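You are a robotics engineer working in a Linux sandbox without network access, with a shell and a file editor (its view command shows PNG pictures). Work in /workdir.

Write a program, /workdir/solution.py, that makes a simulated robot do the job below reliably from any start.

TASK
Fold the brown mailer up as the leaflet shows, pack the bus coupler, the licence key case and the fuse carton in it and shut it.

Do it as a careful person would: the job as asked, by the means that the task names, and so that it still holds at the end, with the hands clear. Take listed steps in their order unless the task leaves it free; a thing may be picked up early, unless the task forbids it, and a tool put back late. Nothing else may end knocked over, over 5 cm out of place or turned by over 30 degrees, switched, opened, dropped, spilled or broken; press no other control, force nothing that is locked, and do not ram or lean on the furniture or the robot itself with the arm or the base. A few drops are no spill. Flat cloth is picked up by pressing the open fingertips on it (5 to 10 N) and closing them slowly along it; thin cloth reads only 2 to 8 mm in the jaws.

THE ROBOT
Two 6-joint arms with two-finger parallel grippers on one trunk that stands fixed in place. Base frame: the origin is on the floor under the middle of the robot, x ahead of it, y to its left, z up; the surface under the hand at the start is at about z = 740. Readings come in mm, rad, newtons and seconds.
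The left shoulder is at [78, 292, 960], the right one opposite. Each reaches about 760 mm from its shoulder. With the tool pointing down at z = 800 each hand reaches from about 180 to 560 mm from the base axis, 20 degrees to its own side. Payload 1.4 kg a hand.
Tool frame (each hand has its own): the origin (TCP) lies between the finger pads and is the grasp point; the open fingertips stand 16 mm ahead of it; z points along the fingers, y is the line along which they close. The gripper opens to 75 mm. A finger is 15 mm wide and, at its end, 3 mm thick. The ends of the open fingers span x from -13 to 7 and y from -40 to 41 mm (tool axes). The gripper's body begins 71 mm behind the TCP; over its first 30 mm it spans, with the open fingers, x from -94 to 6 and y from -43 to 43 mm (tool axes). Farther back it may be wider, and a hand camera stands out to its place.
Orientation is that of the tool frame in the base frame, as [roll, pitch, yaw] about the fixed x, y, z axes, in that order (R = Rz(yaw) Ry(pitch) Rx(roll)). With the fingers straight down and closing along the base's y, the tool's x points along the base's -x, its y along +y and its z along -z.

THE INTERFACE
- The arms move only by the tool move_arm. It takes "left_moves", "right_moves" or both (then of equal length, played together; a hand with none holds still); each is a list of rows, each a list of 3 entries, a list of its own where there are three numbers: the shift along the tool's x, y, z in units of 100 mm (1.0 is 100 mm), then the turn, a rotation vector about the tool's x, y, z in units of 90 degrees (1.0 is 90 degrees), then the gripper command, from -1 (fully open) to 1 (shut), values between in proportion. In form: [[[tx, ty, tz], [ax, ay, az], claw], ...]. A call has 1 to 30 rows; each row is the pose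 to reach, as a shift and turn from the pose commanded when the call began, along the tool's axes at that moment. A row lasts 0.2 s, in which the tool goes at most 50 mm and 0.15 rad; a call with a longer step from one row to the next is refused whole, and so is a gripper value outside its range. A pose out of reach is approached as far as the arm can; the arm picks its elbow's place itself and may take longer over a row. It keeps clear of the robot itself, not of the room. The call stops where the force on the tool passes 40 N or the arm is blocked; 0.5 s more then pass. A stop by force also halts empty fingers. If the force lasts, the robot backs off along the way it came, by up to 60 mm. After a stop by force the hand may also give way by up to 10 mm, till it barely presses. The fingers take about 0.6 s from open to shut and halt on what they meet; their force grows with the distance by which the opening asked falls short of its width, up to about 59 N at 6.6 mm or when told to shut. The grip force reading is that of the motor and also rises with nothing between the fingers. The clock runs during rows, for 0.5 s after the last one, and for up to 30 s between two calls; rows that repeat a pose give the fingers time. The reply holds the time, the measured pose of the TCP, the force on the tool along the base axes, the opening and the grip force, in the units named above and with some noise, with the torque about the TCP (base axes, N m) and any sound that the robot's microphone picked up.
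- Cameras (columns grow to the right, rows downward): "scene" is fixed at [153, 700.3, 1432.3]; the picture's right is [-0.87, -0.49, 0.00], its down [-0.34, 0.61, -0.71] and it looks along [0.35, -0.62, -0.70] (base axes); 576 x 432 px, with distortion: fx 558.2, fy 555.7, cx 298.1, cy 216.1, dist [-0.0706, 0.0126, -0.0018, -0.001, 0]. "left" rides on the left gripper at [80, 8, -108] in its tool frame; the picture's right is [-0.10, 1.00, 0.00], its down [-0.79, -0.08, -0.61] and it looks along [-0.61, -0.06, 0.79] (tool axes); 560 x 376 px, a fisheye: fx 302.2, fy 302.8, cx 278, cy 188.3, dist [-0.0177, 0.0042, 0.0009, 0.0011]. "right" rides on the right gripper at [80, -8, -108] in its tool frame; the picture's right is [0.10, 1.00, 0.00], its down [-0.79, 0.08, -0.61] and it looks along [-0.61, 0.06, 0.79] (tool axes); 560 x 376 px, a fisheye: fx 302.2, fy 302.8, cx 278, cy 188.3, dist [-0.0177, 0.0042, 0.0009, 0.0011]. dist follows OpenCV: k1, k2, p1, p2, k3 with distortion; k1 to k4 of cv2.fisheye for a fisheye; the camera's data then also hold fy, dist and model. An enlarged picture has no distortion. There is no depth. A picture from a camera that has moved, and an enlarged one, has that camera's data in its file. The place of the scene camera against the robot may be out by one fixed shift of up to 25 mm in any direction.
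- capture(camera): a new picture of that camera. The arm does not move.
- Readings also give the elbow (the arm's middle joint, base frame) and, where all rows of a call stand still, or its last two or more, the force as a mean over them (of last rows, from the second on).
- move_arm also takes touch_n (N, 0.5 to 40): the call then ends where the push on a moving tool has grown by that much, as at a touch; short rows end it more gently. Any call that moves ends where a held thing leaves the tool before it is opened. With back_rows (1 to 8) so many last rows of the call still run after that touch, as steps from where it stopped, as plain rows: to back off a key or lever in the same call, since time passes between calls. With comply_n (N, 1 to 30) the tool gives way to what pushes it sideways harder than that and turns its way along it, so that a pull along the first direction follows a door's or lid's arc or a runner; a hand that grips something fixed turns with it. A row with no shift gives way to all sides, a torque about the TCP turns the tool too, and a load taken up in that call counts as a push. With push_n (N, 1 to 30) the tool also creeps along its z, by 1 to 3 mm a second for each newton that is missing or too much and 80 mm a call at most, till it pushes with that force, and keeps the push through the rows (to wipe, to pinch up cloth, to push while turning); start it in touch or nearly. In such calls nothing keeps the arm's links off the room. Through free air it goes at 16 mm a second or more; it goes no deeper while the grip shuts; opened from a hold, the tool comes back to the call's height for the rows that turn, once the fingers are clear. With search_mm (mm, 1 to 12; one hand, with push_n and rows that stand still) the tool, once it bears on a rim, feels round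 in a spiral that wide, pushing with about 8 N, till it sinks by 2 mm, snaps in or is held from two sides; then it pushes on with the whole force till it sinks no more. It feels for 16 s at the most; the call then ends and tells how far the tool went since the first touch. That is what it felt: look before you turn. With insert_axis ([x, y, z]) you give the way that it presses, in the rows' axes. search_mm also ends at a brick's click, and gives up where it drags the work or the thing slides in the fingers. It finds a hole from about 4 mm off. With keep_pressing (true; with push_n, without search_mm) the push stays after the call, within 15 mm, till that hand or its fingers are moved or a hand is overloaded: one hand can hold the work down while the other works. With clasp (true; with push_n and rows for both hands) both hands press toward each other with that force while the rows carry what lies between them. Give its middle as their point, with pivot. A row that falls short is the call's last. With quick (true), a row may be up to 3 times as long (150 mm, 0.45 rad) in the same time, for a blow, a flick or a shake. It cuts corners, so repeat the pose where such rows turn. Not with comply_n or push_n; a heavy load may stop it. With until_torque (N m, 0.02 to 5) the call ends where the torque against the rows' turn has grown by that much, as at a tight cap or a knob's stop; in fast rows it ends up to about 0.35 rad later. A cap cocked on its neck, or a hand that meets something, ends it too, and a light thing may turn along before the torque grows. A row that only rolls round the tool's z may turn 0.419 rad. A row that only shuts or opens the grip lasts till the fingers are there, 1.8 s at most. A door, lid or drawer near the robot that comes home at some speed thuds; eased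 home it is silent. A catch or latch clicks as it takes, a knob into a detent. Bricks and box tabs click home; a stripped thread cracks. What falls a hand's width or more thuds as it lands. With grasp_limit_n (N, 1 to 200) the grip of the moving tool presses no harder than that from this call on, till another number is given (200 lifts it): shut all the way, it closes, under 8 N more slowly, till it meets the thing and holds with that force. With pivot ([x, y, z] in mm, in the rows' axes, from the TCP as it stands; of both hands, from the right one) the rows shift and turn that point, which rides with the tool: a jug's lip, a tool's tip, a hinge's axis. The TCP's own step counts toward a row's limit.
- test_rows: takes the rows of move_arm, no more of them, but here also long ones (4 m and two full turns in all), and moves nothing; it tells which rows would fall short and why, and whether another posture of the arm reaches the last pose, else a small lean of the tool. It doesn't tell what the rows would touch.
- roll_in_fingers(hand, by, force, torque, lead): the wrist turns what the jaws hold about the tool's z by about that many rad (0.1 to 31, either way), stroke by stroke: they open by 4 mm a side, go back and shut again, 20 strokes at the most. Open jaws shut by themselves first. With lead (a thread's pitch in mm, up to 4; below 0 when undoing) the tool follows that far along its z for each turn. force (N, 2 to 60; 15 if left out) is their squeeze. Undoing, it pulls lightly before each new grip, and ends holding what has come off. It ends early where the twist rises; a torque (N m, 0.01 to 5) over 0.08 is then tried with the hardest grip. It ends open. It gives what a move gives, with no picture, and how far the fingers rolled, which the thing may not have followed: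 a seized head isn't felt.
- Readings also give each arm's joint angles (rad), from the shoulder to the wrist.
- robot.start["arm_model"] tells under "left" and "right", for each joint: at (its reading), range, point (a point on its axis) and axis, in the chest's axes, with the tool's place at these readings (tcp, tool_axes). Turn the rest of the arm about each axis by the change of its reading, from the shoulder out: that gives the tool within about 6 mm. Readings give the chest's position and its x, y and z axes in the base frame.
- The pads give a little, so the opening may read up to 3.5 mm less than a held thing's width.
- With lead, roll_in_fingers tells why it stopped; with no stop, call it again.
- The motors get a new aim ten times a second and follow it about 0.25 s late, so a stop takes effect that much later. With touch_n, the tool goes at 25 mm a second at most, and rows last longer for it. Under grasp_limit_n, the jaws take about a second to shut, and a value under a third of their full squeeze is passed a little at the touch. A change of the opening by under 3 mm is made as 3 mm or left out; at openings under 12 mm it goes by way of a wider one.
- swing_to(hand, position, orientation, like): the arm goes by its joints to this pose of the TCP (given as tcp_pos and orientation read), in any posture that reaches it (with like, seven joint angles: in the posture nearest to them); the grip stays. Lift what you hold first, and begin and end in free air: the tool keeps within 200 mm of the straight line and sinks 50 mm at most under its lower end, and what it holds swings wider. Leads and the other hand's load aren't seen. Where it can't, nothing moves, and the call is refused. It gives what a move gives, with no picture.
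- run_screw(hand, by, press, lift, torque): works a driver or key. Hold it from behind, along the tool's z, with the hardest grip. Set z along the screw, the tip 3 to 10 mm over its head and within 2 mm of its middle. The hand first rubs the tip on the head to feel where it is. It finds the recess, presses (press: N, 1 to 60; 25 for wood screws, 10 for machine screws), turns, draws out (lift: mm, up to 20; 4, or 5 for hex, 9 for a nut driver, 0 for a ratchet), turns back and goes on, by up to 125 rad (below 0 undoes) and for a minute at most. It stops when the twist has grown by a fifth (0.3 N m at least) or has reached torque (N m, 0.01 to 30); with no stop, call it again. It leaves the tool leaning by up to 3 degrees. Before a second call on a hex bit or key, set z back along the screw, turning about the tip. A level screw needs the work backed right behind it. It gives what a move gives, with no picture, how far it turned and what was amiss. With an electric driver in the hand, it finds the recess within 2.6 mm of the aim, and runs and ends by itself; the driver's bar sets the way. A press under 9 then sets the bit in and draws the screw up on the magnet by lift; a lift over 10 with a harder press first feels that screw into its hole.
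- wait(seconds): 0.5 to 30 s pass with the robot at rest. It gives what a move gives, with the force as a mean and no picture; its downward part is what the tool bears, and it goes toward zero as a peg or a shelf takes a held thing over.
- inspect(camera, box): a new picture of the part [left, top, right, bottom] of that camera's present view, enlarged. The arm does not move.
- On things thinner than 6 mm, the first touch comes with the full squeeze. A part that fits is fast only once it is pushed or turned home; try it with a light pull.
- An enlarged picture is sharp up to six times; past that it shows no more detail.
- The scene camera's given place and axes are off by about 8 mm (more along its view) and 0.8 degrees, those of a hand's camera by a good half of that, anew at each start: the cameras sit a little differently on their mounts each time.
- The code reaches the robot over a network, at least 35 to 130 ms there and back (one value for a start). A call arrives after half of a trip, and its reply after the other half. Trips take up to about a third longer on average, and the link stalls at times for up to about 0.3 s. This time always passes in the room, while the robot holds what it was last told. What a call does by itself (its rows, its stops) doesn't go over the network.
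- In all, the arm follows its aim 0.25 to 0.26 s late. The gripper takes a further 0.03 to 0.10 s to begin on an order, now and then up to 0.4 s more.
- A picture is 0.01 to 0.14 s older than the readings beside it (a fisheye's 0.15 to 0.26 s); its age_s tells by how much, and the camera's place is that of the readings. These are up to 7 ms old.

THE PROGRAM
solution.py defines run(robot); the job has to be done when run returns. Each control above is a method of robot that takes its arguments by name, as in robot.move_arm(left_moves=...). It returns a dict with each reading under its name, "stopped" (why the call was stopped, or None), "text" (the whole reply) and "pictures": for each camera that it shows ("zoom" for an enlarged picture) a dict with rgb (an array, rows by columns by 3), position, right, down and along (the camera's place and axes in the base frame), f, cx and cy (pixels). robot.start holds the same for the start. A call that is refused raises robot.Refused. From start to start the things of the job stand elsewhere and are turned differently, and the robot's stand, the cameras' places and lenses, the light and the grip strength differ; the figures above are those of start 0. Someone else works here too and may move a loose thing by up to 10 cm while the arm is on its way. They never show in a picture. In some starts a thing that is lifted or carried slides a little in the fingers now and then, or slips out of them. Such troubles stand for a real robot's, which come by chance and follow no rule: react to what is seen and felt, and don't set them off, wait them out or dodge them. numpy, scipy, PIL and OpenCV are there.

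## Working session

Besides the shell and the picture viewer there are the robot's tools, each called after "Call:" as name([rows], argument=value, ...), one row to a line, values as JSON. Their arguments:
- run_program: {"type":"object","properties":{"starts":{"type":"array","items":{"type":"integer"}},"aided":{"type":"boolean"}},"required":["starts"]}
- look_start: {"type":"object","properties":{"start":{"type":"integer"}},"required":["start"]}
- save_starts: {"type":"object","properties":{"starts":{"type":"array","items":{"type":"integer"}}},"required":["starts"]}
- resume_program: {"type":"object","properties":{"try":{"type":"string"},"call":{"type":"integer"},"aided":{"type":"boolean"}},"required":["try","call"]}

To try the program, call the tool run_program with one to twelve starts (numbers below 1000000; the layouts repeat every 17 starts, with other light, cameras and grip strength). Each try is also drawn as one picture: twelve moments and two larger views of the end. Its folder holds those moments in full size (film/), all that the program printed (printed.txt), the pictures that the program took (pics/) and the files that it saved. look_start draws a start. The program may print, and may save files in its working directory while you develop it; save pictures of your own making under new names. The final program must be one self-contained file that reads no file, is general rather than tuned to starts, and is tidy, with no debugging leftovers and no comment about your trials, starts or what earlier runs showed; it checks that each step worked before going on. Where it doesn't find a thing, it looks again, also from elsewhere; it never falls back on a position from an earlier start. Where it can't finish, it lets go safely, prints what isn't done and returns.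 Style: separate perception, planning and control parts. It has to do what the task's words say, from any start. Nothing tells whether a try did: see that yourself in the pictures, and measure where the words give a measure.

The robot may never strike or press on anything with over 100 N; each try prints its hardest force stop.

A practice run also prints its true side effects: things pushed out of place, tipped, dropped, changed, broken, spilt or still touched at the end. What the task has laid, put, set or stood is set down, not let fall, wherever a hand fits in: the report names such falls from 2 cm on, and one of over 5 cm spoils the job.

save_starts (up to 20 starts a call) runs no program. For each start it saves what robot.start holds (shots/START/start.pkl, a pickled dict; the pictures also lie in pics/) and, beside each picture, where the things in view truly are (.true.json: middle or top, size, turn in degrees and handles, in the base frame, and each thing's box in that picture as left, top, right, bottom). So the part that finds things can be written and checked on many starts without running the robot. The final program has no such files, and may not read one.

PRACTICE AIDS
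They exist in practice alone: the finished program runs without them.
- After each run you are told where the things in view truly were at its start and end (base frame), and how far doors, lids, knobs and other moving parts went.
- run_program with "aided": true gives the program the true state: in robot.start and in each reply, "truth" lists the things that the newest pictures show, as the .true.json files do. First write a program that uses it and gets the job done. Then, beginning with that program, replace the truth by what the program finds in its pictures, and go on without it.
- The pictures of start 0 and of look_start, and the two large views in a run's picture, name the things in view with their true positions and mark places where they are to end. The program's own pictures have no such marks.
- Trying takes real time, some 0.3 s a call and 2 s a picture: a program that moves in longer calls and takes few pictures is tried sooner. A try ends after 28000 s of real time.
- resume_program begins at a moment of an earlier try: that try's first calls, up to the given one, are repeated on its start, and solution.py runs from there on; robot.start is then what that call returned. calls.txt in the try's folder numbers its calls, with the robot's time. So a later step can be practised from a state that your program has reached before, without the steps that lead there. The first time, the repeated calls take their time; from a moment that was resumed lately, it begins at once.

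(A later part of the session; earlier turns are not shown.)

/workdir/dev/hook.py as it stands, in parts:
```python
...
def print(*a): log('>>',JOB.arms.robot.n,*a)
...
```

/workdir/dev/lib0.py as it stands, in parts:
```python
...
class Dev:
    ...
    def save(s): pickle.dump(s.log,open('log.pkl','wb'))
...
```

```bash
cd /workdir; cat src/e_plan.py
```

```text
# ======================================================================================
# Planning
# ======================================================================================

TABLE_FRICTION = 0.55
DRAG_RADIUS = 105.0
LIFTING_CORNER = (3, 10, -10)
CARRY_HEIGHT = 105.0
# Radius, angle and lean: sliding outward on the lid while it rises makes the back wall's crease give, not the lid's.
LID_LIFT = [(198, 15, 76), (202, 24, 76), (208, 33, 74), (214, 42, 70), (170, 45, 70), (135, 48, 70), (90, 52, 70)]
SIDE_LIFT = [(122, 18, 56), (120, 30, 60), (115, 45, 66), (112, 60, 66), (112, 75, 66), (112, 90, 66)]
SCOOPS = [(0, 3.2), (0, 3.8), (-20, 2.8), (20, 3.4)]


def home_pose(hand, gap=0.0):
    return WORLD.pose(260, 330 * SIDE[hand], 235, DOWN, gap)


def survey_poses(hand):
    """Views of the table on a hand's side, from the middle outward."""
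    s = SIDE[hand]
    return [WORLD.pose(x, s * y, z, tool_axes(-15, s * lean, -s * 90), MAX_GAP)
            for x, y, z, lean in ((310, 200, 290, 0), (350, 330, 250, -8), (340, 450, 260, -14))]


def calibration_poses(hand, blank):
    """Views of the blank in which the wrist is turned in many ways."""
    s = SIDE[hand]
    centre = Frame(np.clip(blank.x, 350, 420), s * np.clip(s * blank.y, 0, 100), 0)
    views = [(0, 60, 170, 0, 0, -90), (0, 130, 130, 10, 25, -45), (-20, 90, 120, -22, 20, -50),
             (-60, 0, 130, -22, 0, 0), (-60, 30, 190, -8, 0, 0), (-40, 90, 100, 0, 48, 0), (-10, 20, 130, -10, 35, 70)]
    return [centre.pose(x, s * y, z, tool_axes(lean_x, s * lean_y, s * spin))
            for x, y, z, lean_x, lean_y, spin in views]


def overview_pose(hand, box):
    """A view of the whole mailer from this hand's side."""
    s = SIDE[hand]
    return WORLD.pose(min(box.x - 20, 400), s * max(s * box.y + 90, 70), 215, tool_axes(-14, 0, -s * 80), MAX_GAP)


def mailer_poses(hand, box):
    """Views of the mailer that keep to this hand's side of it."""
    s = SIDE[hand]
    x, y = np.clip(box.x, 340, 420), np.clip(s * box.y, -30, 120)
    return [WORLD.pose(x + dx, s * (y + dy), z, tool_axes(lean_x, s * lean_y, s * spin), MAX_GAP)
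            for dx, dy, z, lean_x, lean_y, spin in
            ((10, 230, 190, 0, 35, -95), (-20, 140, 215, -14, 8, -80), (-60, 200, 200, -10, 22, -65))]


def backed_off(pose, distance):
    return pose._replace(p=pose.p - distance * pose.R[:, 2])


def shifted(pose, shift):
    return pose._replace(p=pose.p + shift)


def raised(pose, height):
    return shifted(pose, vec(0, 0, height))


def pressing(pose, down):
    return pose._replace(force=pose.force - vec(0, 0, down))


def between(start, end, share):
    x, y, _ = start.origin + share * (end.origin - start.origin)
    return Frame(x, y, start.yaw + share * wrap(end.yaw - start.yaw))


def way(*frames, count=16):
    """Frames along straight ways from each of these to the next."""
    return [between(start, end, t) for start, end in zip(frames, frames[1:]) for t in np.linspace(0, 1, count)]


Route = namedtuple("Route", "via sideways ahead")


def swept_points(blank, route):
    """Where the blank's rim passes on a route; the lid stands upright on the last leg."""
    flat = BLANK_RIM[0][::3]
    lid_up = np.minimum(flat, (BASE_X, np.inf, CARD))
    return np.array([frame.to_world(flat) for frame in way(blank, route.via, route.sideways)]
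                    + [frame.to_world(lid_up) for frame in way(route.sideways, route.ahead)])


def plan_route(room, blank):
    """Where to slide the blank, where to have it lie sideways and where to face ahead, clear of what stands about."""
    ahead = Frame(np.clip(room.edge + 68, 395, 410), 0, 0)
    shifts = [(0, 0), *((far * cosd(a), far * sind(a)) for far in (35, 70) for a in range(0, 360, 45))]
    routes = [Route(Frame(blank.x + dx, blank.y + dy, blank.yaw), Frame(x, y, 90), ahead)
              for dx, dy in shifts for x in range(350, 451, 20) for y in (10, -20) if blank.x + dx >= min(blank.x, 300)]

    def cost(route):
        crowding = np.maximum(25 - distances(swept_points(blank, route), room.standing).min(axis=1), 0)
        return (np.sum(crowding**2) / 2 + np.linalg.norm(route.via.origin - blank.origin)
                + abs(route.sideways.x - max(390, room.edge + 90)) - route.sideways.y)

    return min(routes, key=cost)


def parking_places(room, hand, place, in_the_way, keep_clear):
    """Places to tow a thing to, the best first: near, free, within reach and away from what is to be kept clear."""
    s = SIDE[hand]
    spots = TableMap(15.0, (max(room.edge + 50, 225), 720), sorted((s * 100, s * 500))).points.reshape(-1, 3)
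    lines = place.origin + np.linspace(0, 1, 12)[:, None, None] * (spots - place.origin)
    gaps = distances(lines, np.vstack([room.standing, in_the_way]))
    length, reach = np.linalg.norm(spots - place.origin, axis=1), distances(spots, shoulder(hand)[None])
    lacking = np.maximum([58 - gaps[-1], 75 - distances(spots, keep_clear), reach - 640], 0).sum(axis=0)
    cost = (length * (1 + 0.4 * np.maximum(48 - gaps, 0).mean(axis=0)) + 15 * lacking
            + np.maximum(90 - gaps[-1], 0) + 0.5 * np.maximum(reach - 470, 0))
    return [Frame(*spots[i, :2], place.yaw) for i in np.argsort(cost)]


def tow_pose(hand, place, up, down=0.0, pull=np.zeros(3)):
    """The fingertips over the middle of a thing, the hand leaning toward its shoulder if that is far."""
    out = (place.origin - shoulder(hand))[:2]
    lean = np.clip((np.linalg.norm(out) - 420) * 0.2, 0, 45) * out / np.linalg.norm(out)
    force = down * (TABLE_FRICTION * pull - (0, 0, 1))
    return WORLD.pose(place.x, place.y, up, tool_axes(*-lean, -SIDE[hand] * 75), 0.0, force)


def over_thing(hand, place):
    return backed_off(tow_pose(hand, place, THING_HEIGHT), 110)._replace(gap=MAX_GAP)


def nearer_hand(place):
    return "left" if place.y > 0 else "right"


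Grip = namedtuple("Grip", "hand place lean")


def choose_grip(model, place, in_the_way):
    """The most upright grip on a thing that the arm reaches with the hand clear; None if there is none."""
    for lean, frame in product((14, 20, 26, 32), (place, place.turned(180))):
        poses = [before_grip(frame, lean), *(item_grip(frame, lean, up, MAX_GAP) for up in (4, 60, CARRY_HEIGHT))]
        if all(model.reaches(pose, 0.12) and hand_clearance(pose, in_the_way) > 0 for pose in poses):
            return Grip(model.hand, frame, lean)
    return None


def drag_poses(grip, height):
    """Both hands' fingertips on opposite sides of a frame's origin."""
    poses = {}
    for hand, s in SIDE.items():
        tip = grip.to_world((0, s * DRAG_RADIUS, height))
        out = tip[:2] - shoulder(hand)[:2]
        lean = np.clip((np.linalg.norm(out) - 400) * 0.2, 0, 38)
        poses[hand] = Pose(tip, tool_axes(-lean, s * 20, -s * 60))
    return poses


def drag_stroke(start, end, down=4.0):
    """Paths on which the fingertips, pressing on the blank, slide it from one frame to another."""
    steps = [drag_poses(between(start, end, t), CARD) for t in np.linspace(0, 1, 9)]
    paths = {}
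    for hand in HANDS:
        pulls = np.gradient([step[hand].p for step in steps], axis=0)
        paths[hand] = [step[hand]._replace(force=down * (TABLE_FRICTION * pull / np.linalg.norm(pull) - vec(0, 0, 1)))
                       for step, pull in zip(steps, pulls)]
    return paths


class Flap:
    """Fingertip poses at a flap that reaches out toward a hand, hinged at a distance from the middle."""

    def __init__(self, hand, frame, hinge, length, width, along=0.0, preload=3.2):
        self.hand, self.s, self.frame = hand, SIDE[hand], frame
        self.hinge, self.length, self.width, self.along, self.preload = hinge, length, width, along, preload

    def at(self, out, up, lean, inward=0.0, upward=0.0):
        axes = tool_axes(np.interp(lean, (45, 70), (-10, -22)), self.s * lean)
        return self.frame.pose(self.along, self.s * (self.hinge + out), up, axes, 0.0, (0, -self.s * inward, upward))

    def around(self, radius, angle, lean, behind=0.0, onward=0.0, endwise=0.0):
        """On the outer face of the flap when it stands at angle, pushing it onward and toward its hinge."""
        c, s = cosd(angle), sind(angle)
        return self.at(radius * c + behind * s, CARD / 2 + radius * s - behind * c, lean,
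                       onward * s + endwise * c, onward * c - endwise * s)

    def cornered(self, pose, lean, tilt, spin):
        """The pose with the fingertips tilted and spun, so that one of their corners leads."""
        return pose._replace(R=self.frame.R @ tool_axes(tilt, self.s * lean, self.s * spin))

    def locate(self, pose):
        """Distance out from the hinge and height of a pose."""
        local = self.frame.to_local(pose.p)
        return self.s * local[1] - self.hinge, local[2]


def round_lid(work):
    """The left hand's way round the upright lid to the middle of the mailer, while that lies sideways."""
    return [work.pose(-120, y, 200, tool_axes(-10)) for y in (250, 0)]


class Ear:
    """Fingertip poses low on the outer face of an ear; end is 1 for the back wall and -1 for the front wall."""
    HEIGHT = 13.0

    def __init__(self, hand, box, end, wall_angle):
        self.box, self.s, self.end = box, SIDE[hand], end
        self.inward = vec(-end * sind(wall_angle), 0, cosd(wall_angle))
        self.foot = vec(end * (BASE_X + self.HEIGHT * cosd(wall_angle)), self.s * EAR_Y, CARD / 2 + self.HEIGHT)
        self.axes = tool_axes(-32, self.s * 55) if end > 0 else tool_axes(-10, self.s * 48)

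    def behind(self, angle, share=1.0):
        """Past the right angle the fingertips slide outward on the ear, which keeps them from bending its wall back."""
        side = vec(0, self.s, 0)
        along, onward = cosd(angle) * side + sind(angle) * self.inward, cosd(angle) * self.inward - sind(angle) * side
        radius = np.interp(angle, (0, 30, 90, 120, 145), (41, 35, 23, 27, 37))
        clearance = CARD / 2 + 2 + 6 * abs(cosd(angle))
        push = share * np.interp(angle, (0, 20, 90, 135, 150), (0, 1.0, 2.6, 2.2, 5.5 if self.end > 0 else 2.6))
        force = push * (onward + np.interp(angle, (80, 130, 150), (0, 0.8, 0.45)) * along)
        return self.box.pose(*(self.foot + radius * along - clearance * onward), self.axes, 0.0, force)


def behind_back(hand, box, angle, radius=50):
    """The fingertips, coming from the side, on the outer face of the back wall when it stands at angle."""
    s, c, n = SIDE[hand], cosd(angle), sind(angle)
    push = np.interp(angle, (75, 98), (0, 2.6))
    return box.pose(BASE_X + radius * c + 8 * n, s * 62, CARD / 2 + radius * n - 8 * c, tool_axes(2, s * 63), 0.0,
                    (-push * n, 0, push * c))


def tilted(pose, box, hand, angle):
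    """Where a pose goes when the mailer is tilted about the foot of one side, so that this hand's side rises."""
    turn = from_rotvec(np.radians(angle) * SIDE[hand] * box.R[:, 0])
    foot = box.to_world((0, -SIDE[hand] * BASE_Y, 0))
    return pose._replace(p=foot + turn @ (pose.p - foot) + vec(0, 0, 4), R=turn @ pose.R)


def straddle(hand, box, outer, inner, force=(0, 0)):
    """The open jaws with their tips at two points (out from the middle, up) of a side wall's cross-section."""
    s, outer, inner = SIDE[hand], vec(*outer), vec(*inner)
    (out, up), span = (outer + inner) / 2, outer - inner
    axes = tool_axes(-25, s * np.degrees(np.arctan2(-span[1], span[0])))
    return box.pose(-15, s * out, up, axes, min(np.linalg.norm(span), MAX_GAP), (0, s * force[0], force[1]))


def roll_path(hand, box):
    """One fingertip backs the outer wall while the other takes the inner wall round and down."""
    steps = [((93, 45), (60, 110), (-2, -1)), ((92, 47), (42, 96), (-2, -1.5)), ((92, 48), (34, 76), (-1, -2)),
             ((91, 45), (38, 56), (0, -2)), ((91, 36), (50, 36), (0, -2)), ((91, 30), (62, 30), (0, -2))]
    return [*(straddle(hand, box, *step) for step in steps), wall_pinch(hand, box, 30, 29, out=77)]


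def behind_side(hand, box, angle):
    """The open jaws with one fingertip behind the outer wall, which stands at angle, and the other high above it."""
    outer = vec(BASE_Y + 45 * cosd(angle) + 9 * sind(angle), 45 * sind(angle) - 9 * cosd(angle))
    return straddle(hand, box, outer, outer + (-33, 65))


def wall_pinch(hand, box, up, gap, down=0.0, out=85.0):
    """The jaws across a side wall, leaning so far that the palm can come down on the wall's top."""
    s = SIDE[hand]
    return box.pose(28, s * out, up, tool_axes(-44, -s * 2), gap, (0, 0, -down))


def front_grip(hand, box, out, along, up, gap, down=0.0):
    """The jaws across the front wall, out from its upright place and along it toward the hand's side."""
    s = SIDE[hand]
    return box.pose(-BASE_X - out, s * along, up, rot_y(-2) @ rot_z(-s * 90) @ tool_axes(-28), gap, (0, 0, -down))


def item_grip(frame, lean, up, gap, down=0.0):
    """The jaws across a thing that lies along the frame's x axis; the hand leans toward -x, where its camera is."""
    return frame.pose(0, 0, up + 6 * sind(lean), tool_axes(-lean), gap, (0, 0, -down))


def before_grip(frame, lean):
    """The pose from which the camera sees a thing whole before it is gripped."""
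    return backed_off(item_grip(frame, lean, 35, MAX_GAP), 75)


def over_box(hand, box, lean, x, y, up, gap=0.0, down=0.0):
    """The jaws with a thing that lies along the mailer, y toward the hand's side.

    The hand leans away from the lid, or the wrist would come down on the tuck flap's edge.
    """
    s = SIDE[hand]
    pose = item_grip(Frame(*box.to_world((x, s * y, 0))[:2], box.yaw - s * 90), lean, up, gap, down)
    return pose._replace(R=box.R @ rot_y(-10) @ box.R.T @ pose.R)


def lid_clamp(hand, box, out, gap):
    """The jaws, coming from the side over the flat wing, across the upright lid."""
    s = SIDE[hand]
    return box.pose(BASE_X, s * out, 125, tool_axes(0, s * 65, -s * 90), gap)


def behind_wing(hand, box, angle, share=1.0):
    """One fingertip on the outer face of a wing; from the right angle on, the other one backs the lid."""
    s, c, n, radius = SIDE[hand], cosd(angle), sind(angle), 42.0
    clearance = CARD / 2 + np.interp(angle, (0, 90, 130), (5, 6, 2))
    x, y = BASE_X - radius * n + clearance * c, WING_Y + radius * c + clearance * n
    gap = np.interp(angle, (0, 90, 110), (52, 52, 0)) + ramp(angle, 90, 110) * (BASE_X + CARD / 2 - x)
    push = share * crease_moment(90, angle) / radius
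    force = (-push * max(c, 0), -s * push * n, 0)
    return box.pose(x + gap / 2, s * y, 128, tool_axes(np.interp(angle, (0, 130), (-6, 6)), s * 56, s * 90), gap, force)


def lid_section(lid, tuck, radius, clearance):
    """The lid's free edge and a point off the tuck flap's outer face, as (x, z), and the normal of that face."""
    edge = vec(BASE_X, CARD / 2 + LID_X - BASE_X) + (TUCK_X - LID_X) * vec(-sind(lid), cosd(lid))
    along, normal = vec(-sind(lid + tuck), cosd(lid + tuck)), vec(cosd(lid + tuck), sind(lid + tuck))
    return edge, edge + radius * along + (CARD / 2 + clearance) * normal, normal


def behind_tuck(hand, box, angle, push=0.0, radius=48.0):
    """The fingertips on the outer face of the tuck flap while the lid stands upright."""
    s = SIDE[hand]
    _, (x, z), normal = lid_section(0, angle, radius, 4)
    axes = rot_y(np.interp(angle, (30, 100), (0, -20))) @ tool_axes(0, s * 45, -s * 90)
    return box.pose(x, s * 40, z, axes, 0.0, (-push * normal[0], 0, -push * normal[1]))


def tuck_angle(box, pose):
    """The angle of the tuck flap when the fingertips lie on it."""
    x, z = box.to_local(pose.p)[::2] - lid_section(0, 0, 0, 0)[0]
    return np.degrees(np.arctan2(-x, z) + np.arcsin(min(1, (CARD / 2 + 4) / np.hypot(x, z))))


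def corner_pinch(hand, box, lid, tuck, lean, slack=0.0, radius=40.0):
    """One fingertip on the tuck flap and the other, but for some slack, on the lid."""
    s = SIDE[hand]
    edge, front, _ = lid_section(lid, tuck, radius, 2)
    across, normal = vec(cosd(lean), -sind(lean)), vec(cosd(lid), sind(lid))
    gap = min((CARD / 2 + (edge - front) @ normal) / (across @ normal) + slack, MAX_GAP)
    x, z = front + gap / 2 * across
    down = np.interp(tuck, (60, 105), (0, 3))
    return box.pose(x, s * 20, z, rot_y(lean) @ tool_axes(0, s * 25, -s * 90), gap, (0, 0, -down))


def closing_path(hand, box, start):
    """The jaws come down round the lid's corner, pinch the tuck flap in and draw the lid on from its start angle."""
    pinching = [(0, 50, 0, 25), (2, 70, 0, 22), (5, 88, 0, 18), (10, 100, 0, 15)]
    drawing = [(16, 105, 0, 10), (22, 106, 0, 4), (28, 108, 0), (35, 110, -3), (42, 113, -8), (48, 115, -13),
               (54, 116, -18), (60, 115, -22), (65, 113, -25)]
    steps = [(min(start + lid, 62), *rest) for lid, *rest in pinching]
    steps += [step for step in drawing if step[0] > min(start + 12, 62)]
    return [corner_pinch(hand, box, *step) for step in steps]


def on_lid(hand, box, lid, above=0.0, down=0.0):
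    """The fingertips on the lid, near its free edge."""
    s = SIDE[hand]
    edge, _, _ = lid_section(lid, 0, 0, 0)
    x, z = edge - 24 * vec(-sind(lid), cosd(lid)) + (CARD / 2 + 2) * vec(cosd(lid), sind(lid))
    return box.pose(x, s * 48, z + above, tool_axes(-10, s * 48), 0.0, (0, 0, -down))
```

```bash
cd /workdir; wc -l runs/099_start149/calls.txt; tail -130 runs/099_start149/calls.txt | cut -c1-170; ls runs/099_start149/pics | tail -40
```

```text
561 runs/099_start149/calls.txt
432 882.3 s move_arm
433 882.4 s capture
434 884.9 s move_arm
435 890.2 s move_arm
436 891.6 s move_arm
437 893.6 s move_arm
438 896.8 s move_arm
439 898.0 s move_arm
440 899.4 s move_arm
441 900.4 s move_arm
442 901.4 s move_arm
443 902.2 s move_arm
444 903.1 s move_arm
445 903.9 s move_arm
446 904.7 s move_arm
447 905.5 s move_arm
448 906.3 s move_arm
449 907.3 s move_arm
450 908.3 s move_arm
451 914.9 s wait
452 916.1 s move_arm
453 917.3 s move_arm
454 918.5 s move_arm
455 919.8 s move_arm
456 921.2 s move_arm
457 924.4 s move_arm
458 926.0 s move_arm
459 927.4 s move_arm
460 931.2 s move_arm
461 935.0 s move_arm
462 935.1 s capture
463 937.1 s move_arm
464 937.2 s capture
465 938.9 s move_arm
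466 939.0 s capture
467 941.4 s move_arm
468 946.0 s move_arm
469 948.0 s move_arm
470 949.8 s move_arm
471 953.6 s move_arm
472 955.4 s move_arm
473 959.2 s move_arm
474 959.3 s capture
475 961.4 s move_arm
476 961.5 s capture
477 963.1 s move_arm
478 963.2 s capture
479 965.6 s move_arm
480 970.3 s move_arm
481 971.7 s move_arm
482 976.0 s move_arm
483 982.5 s wait
484 986.0 s move_arm
485 987.2 s move_arm
486 990.8 s move_arm
487 992.6 s move_arm
488 994.2 s move_arm
489 996.4 s move_arm
490 999.6 s move_arm
491 1003.4 s move_arm
492 1003.5 s capture
493 1005.6 s move_arm
494 1005.7 s capture
495 1007.3 s move_arm
496 1007.4 s capture
497 1009.9 s move_arm
498 1014.4 s move_arm
499 1016.5 s move_arm
500 1018.3 s move_arm
501 1022.1 s move_arm
502 1023.9 s move_arm
503 1027.7 s move_arm
504 1027.8 s capture
505 1029.9 s move_arm
506 1030.0 s capture
507 1031.6 s move_arm
508 1031.7 s capture
509 1034.1 s move_arm
510 1038.8 s move_arm
511 1040.2 s move_arm
512 1044.4 s move_arm
513 1051.0 s wait
514 1054.5 s move_arm
515 1055.7 s move_arm
516 1059.3 s move_arm
517 1060.9 s move_arm
518 1062.5 s move_arm
519 1064.5 s move_arm
520 1067.7 s move_arm
521 1071.5 s move_arm
522 1071.6 s capture
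523 1073.7 s move_arm
524 1073.8 s capture
525 1075.4 s move_arm
526 1075.5 s capture
527 1077.9 s move_arm
528 1082.4 s move_arm
529 1084.4 s move_arm
530 1086.2 s move_arm
531 1090.0 s move_arm
532 1091.8 s move_arm
533 1095.7 s move_arm
534 1095.8 s capture
535 1097.8 s move_arm
536 1097.9 s capture
537 1099.5 s move_arm
538 1099.7 s capture
539 1102.1 s move_arm
540 1106.8 s move_arm
541 1108.2 s move_arm
542 1112.5 s move_arm
543 1119.1 s wait
544 1122.5 s move_arm
545 1123.7 s move_arm
546 1127.3 s move_arm
547 1129.1 s move_arm
548 1130.7 s move_arm
549 1132.7 s move_arm
550 1135.9 s move_arm
551 1139.7 s move_arm
552 1139.8 s capture
553 1141.9 s move_arm
554 1142.0 s capture
555 1143.6 s move_arm
556 1143.7 s capture
557 1146.1 s move_arm
558 1148.7 s move_arm
559 1150.0 s move_arm
560 1151.4 s move_arm
561 1152.8 s move_arm
516_right.json
516_right.png
518_right.json
518_right.png
526_left.json
526_left.png
528_left.json
528_left.png
530_left.json
530_left.png
545_left.json
545_left.png
547_left.json
547_left.png
549_left.json
549_left.png
557_left.json
557_left.png
559_left.json
559_left.png
561_left.json
561_left.png
576_left.json
576_left.png
578_left.json
578_left.png
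580_left.json
580_left.png
589_left.json
589_left.png
591_left.json
591_left.png
593_left.json
593_left.png
607_left.json
607_left.png
609_left.json
609_left.png
611_left.json
611_left.png
```

```bash
cd /workdir; python3 - <<'E'
from PIL import Image
import os
d='runs/099_start149/pics/'
fs=sorted(f for f in os.listdir(d) if f.endswith('.png'))
fs=fs[-21:]
print(fs)
W=Image.new('RGB',(3*560,7*376))
for i,f in enumerate(fs):
    W.paste(Image.open(d+f),((i%3)*560,(i//3)*376))
W.crop((0,0,1680,376*4)).save('tmp/a.png')
W.crop((0,376*4,1680,376*7)).save('tmp/b.png')
E
cat src/f_control.py
```

```text
['513_right.png', '516_right.png', '518_right.png', '526_left.png', '528_left.png', '530_left.png', '545_left.png', '547_left.png', '549_left.png', '557_left.png', '559_left.png', '561_left.png', '576_left.png', '578_left.png', '580_left.png', '589_left.png', '591_left.png', '593_left.png', '607_left.png', '609_left.png', '611_left.png']

# ======================================================================================
# Control
# ======================================================================================

class Stopped(Failure):
    """A move could not be made as it was planned."""


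class Slipped(Stopped):
    """The jaws closed in on what they held."""


class Arms:
    """Moves the fingertips along paths that are given in true coordinates."""
    ROWS_PER_CALL = 30

    def __init__(self, robot):
        self.robot = robot
        self.reply = robot.start
        self.models = {hand: ArmModel(hand) for hand in HANDS}
        self.sent = {hand: self.read_tip(hand) for hand in HANDS}
        self.aims = {hand: self.tip(hand) for hand in HANDS}
        self.heard = ""

    def adopt(self, models):
        self.models = models
        self.aims = {hand: Pose(*models[hand].true_tip(*self.sent[hand]), self.aims[hand].gap) for hand in HANDS}

    def read_tip(self, hand):
        R = Rotation.from_euler("xyz", self.reply[hand + "_orientation"]).as_matrix()
        return vec(*self.reply[hand + "_tcp_pos"]) + TCP_TO_TIP * R[:, 2], R

    def opening(self, hand):
        return float(np.clip(self.reply[hand + "_gripper_width"], 0, MAX_GAP))

    def grip_force(self, hand):
        return self.reply[hand + "_grip_force"]

    def tip(self, hand):
        """Where the fingertips are."""
        return Pose(*self.models[hand].true_tip(*self.read_tip(hand)), self.opening(hand))

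    def push(self, hand):
        """The force that the fingertips exert, judged by how far the joints have yielded."""
        q = inverse(hand, *self.read_tip(hand))[0]
        return np.linalg.lstsq(give(hand, q), inverse(hand, *self.sent[hand])[0] - q, rcond=None)[0]

    def look(self, hand):
        picture = self.robot.capture(camera=hand)["pictures"][hand]
        return View(picture, self.models[hand], self.read_tip(hand), self.opening(hand))

    def wait(self, seconds):
        self.reply = self.robot.wait(seconds=seconds)

    def move(self, step=30.0, turn=7.0, rest=0, squeeze=None, **paths):
        """Straight through the poses given for each hand, by step mm and turn degrees a row."""
        paths = {hand: [self.models[hand].eased(pose) for pose in ([path] if isinstance(path, Pose) else path)]
                 for hand, path in paths.items()}
        options = {"grasp_limit_n": squeeze} if squeeze else {}
        self._play({hand: self._subdivide(hand, path, step, turn) for hand, path in paths.items()}, rest, **options)
        self.aims.update({hand: path[-1] for hand, path in paths.items()})

    def swing(self, rest=0, **goals):
        """To a pose by the joints: for long ways through free air."""
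        rows, goals = {}, {hand: self.models[hand].eased(goal) for hand, goal in goals.items()}
        for hand, goal in goals.items():
            start, end = inverse(hand, *self.sent[hand])[0], self._joints(hand, goal)
            fine = [forward(hand, q) for q in np.linspace(start, end, 21)]
            longest = max(max(np.linalg.norm(a[0] - b[0]) / 38, np.linalg.norm(to_rotvec(a[1].T @ b[1])) / 0.135)
                          for a, b in zip(fine, fine[1:]))
            count = max(1, int(np.ceil(20 * longest)))
            rows[hand] = [Pose(*forward(hand, q), goal.gap) for q in np.linspace(start, end, count + 1)[1:]]
        self._play(rows, rest)
        self.aims.update(goals)

    def insist(self, hand, path, **options):
        """A move in which the jaws are meant to close in on what they hold; the other hand keeps its hold."""
        hold = self.aims[OTHER[hand]]
        try:
            self.move(**options, **{hand: path})
        except Slipped:
            self.move(**options, **{hand: path if isinstance(path, Pose) else path[-1], OTHER[hand]: hold})

    def follow(self, hand, path, limit=25.0):
        """Along a path against a load: each pose is commanded beyond itself by what the fingertips lagged so far."""
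        lead = np.zeros(3)
        for pose in path:
            self.insist(hand, shifted(pose, lead), step=10)
            lead = lead + pose.p - self.tip(hand).p
            lead = lead * limit / max(limit, np.linalg.norm(lead))

    def _joints(self, hand, pose):
        q, margin = self.models[hand].joints_for(pose)
        if margin < 0.015:
            raise Stopped(f"the {hand} hand does not reach {np.round(pose.p)}")
        return q

    def _subdivide(self, hand, path, step, turn):
        rows, start = [], self.aims[hand]
        for end in path:
            w = to_rotvec(start.R.T @ end.R)
            first, last = (forward(hand, self._joints(hand, pose)) for pose in (start, end))
            count = int(np.ceil(max(np.linalg.norm(last[0] - first[0]) / step,
                                    np.degrees(np.linalg.norm(to_rotvec(first[1].T @ last[1]))) / turn, 1)))
            for t in np.arange(1, count + 1) / count:
                pose = Pose(start.p + t * (end.p - start.p), start.R @ from_rotvec(t * w),
                            start.gap + t * (end.gap - start.gap), start.force + t * (end.force - start.force))
                rows.append(Pose(*forward(hand, self._joints(hand, pose)), pose.gap))
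            start = end
        return rows

    def _play(self, rows, rest, **options):
        count = max(len(path) for path in rows.values()) + rest
        rows = {hand: path + path[-1:] * (count - len(path)) for hand, path in rows.items()}
        for first in range(0, count, self.ROWS_PER_CALL):
            part = {hand: path[first:first + self.ROWS_PER_CALL] for hand, path in rows.items()}
            moves = {hand + "_moves": [self._row(hand, pose) for pose in path] for hand, path in part.items()}
            try:
                self.reply = self.robot.move_arm(**moves, **options)
            except self.robot.Refused as refusal:
                raise Stopped(f"a move was refused: {refusal}") from refusal
            self.heard += self.reply["text"]
            self.sent.update({hand: path[-1][:2] for hand, path in part.items()})
            if self.reply["stopped"] or "out of reach" in self.reply["text"]:
                self.sent = {hand: self.read_tip(hand) for hand in HANDS}
                self.adopt(self.models)
                reason = self.reply["stopped"] or "a pose was out of reach"
                raise (Slipped if "left the tool" in reason else Stopped)(reason)

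    def _row(self, hand, pose):
        p, R = self.sent[hand]
        shift = R.T @ (pose.p - TCP_TO_TIP * pose.R[:, 2] - p + TCP_TO_TIP * R[:, 2])
        claw = float(np.clip(1 - 2 * pose.gap / MAX_GAP, -1, 1))
        return [(shift / 100).tolist(), (to_rotvec(R.T @ pose.R) / (np.pi / 2)).tolist(), claw]
```

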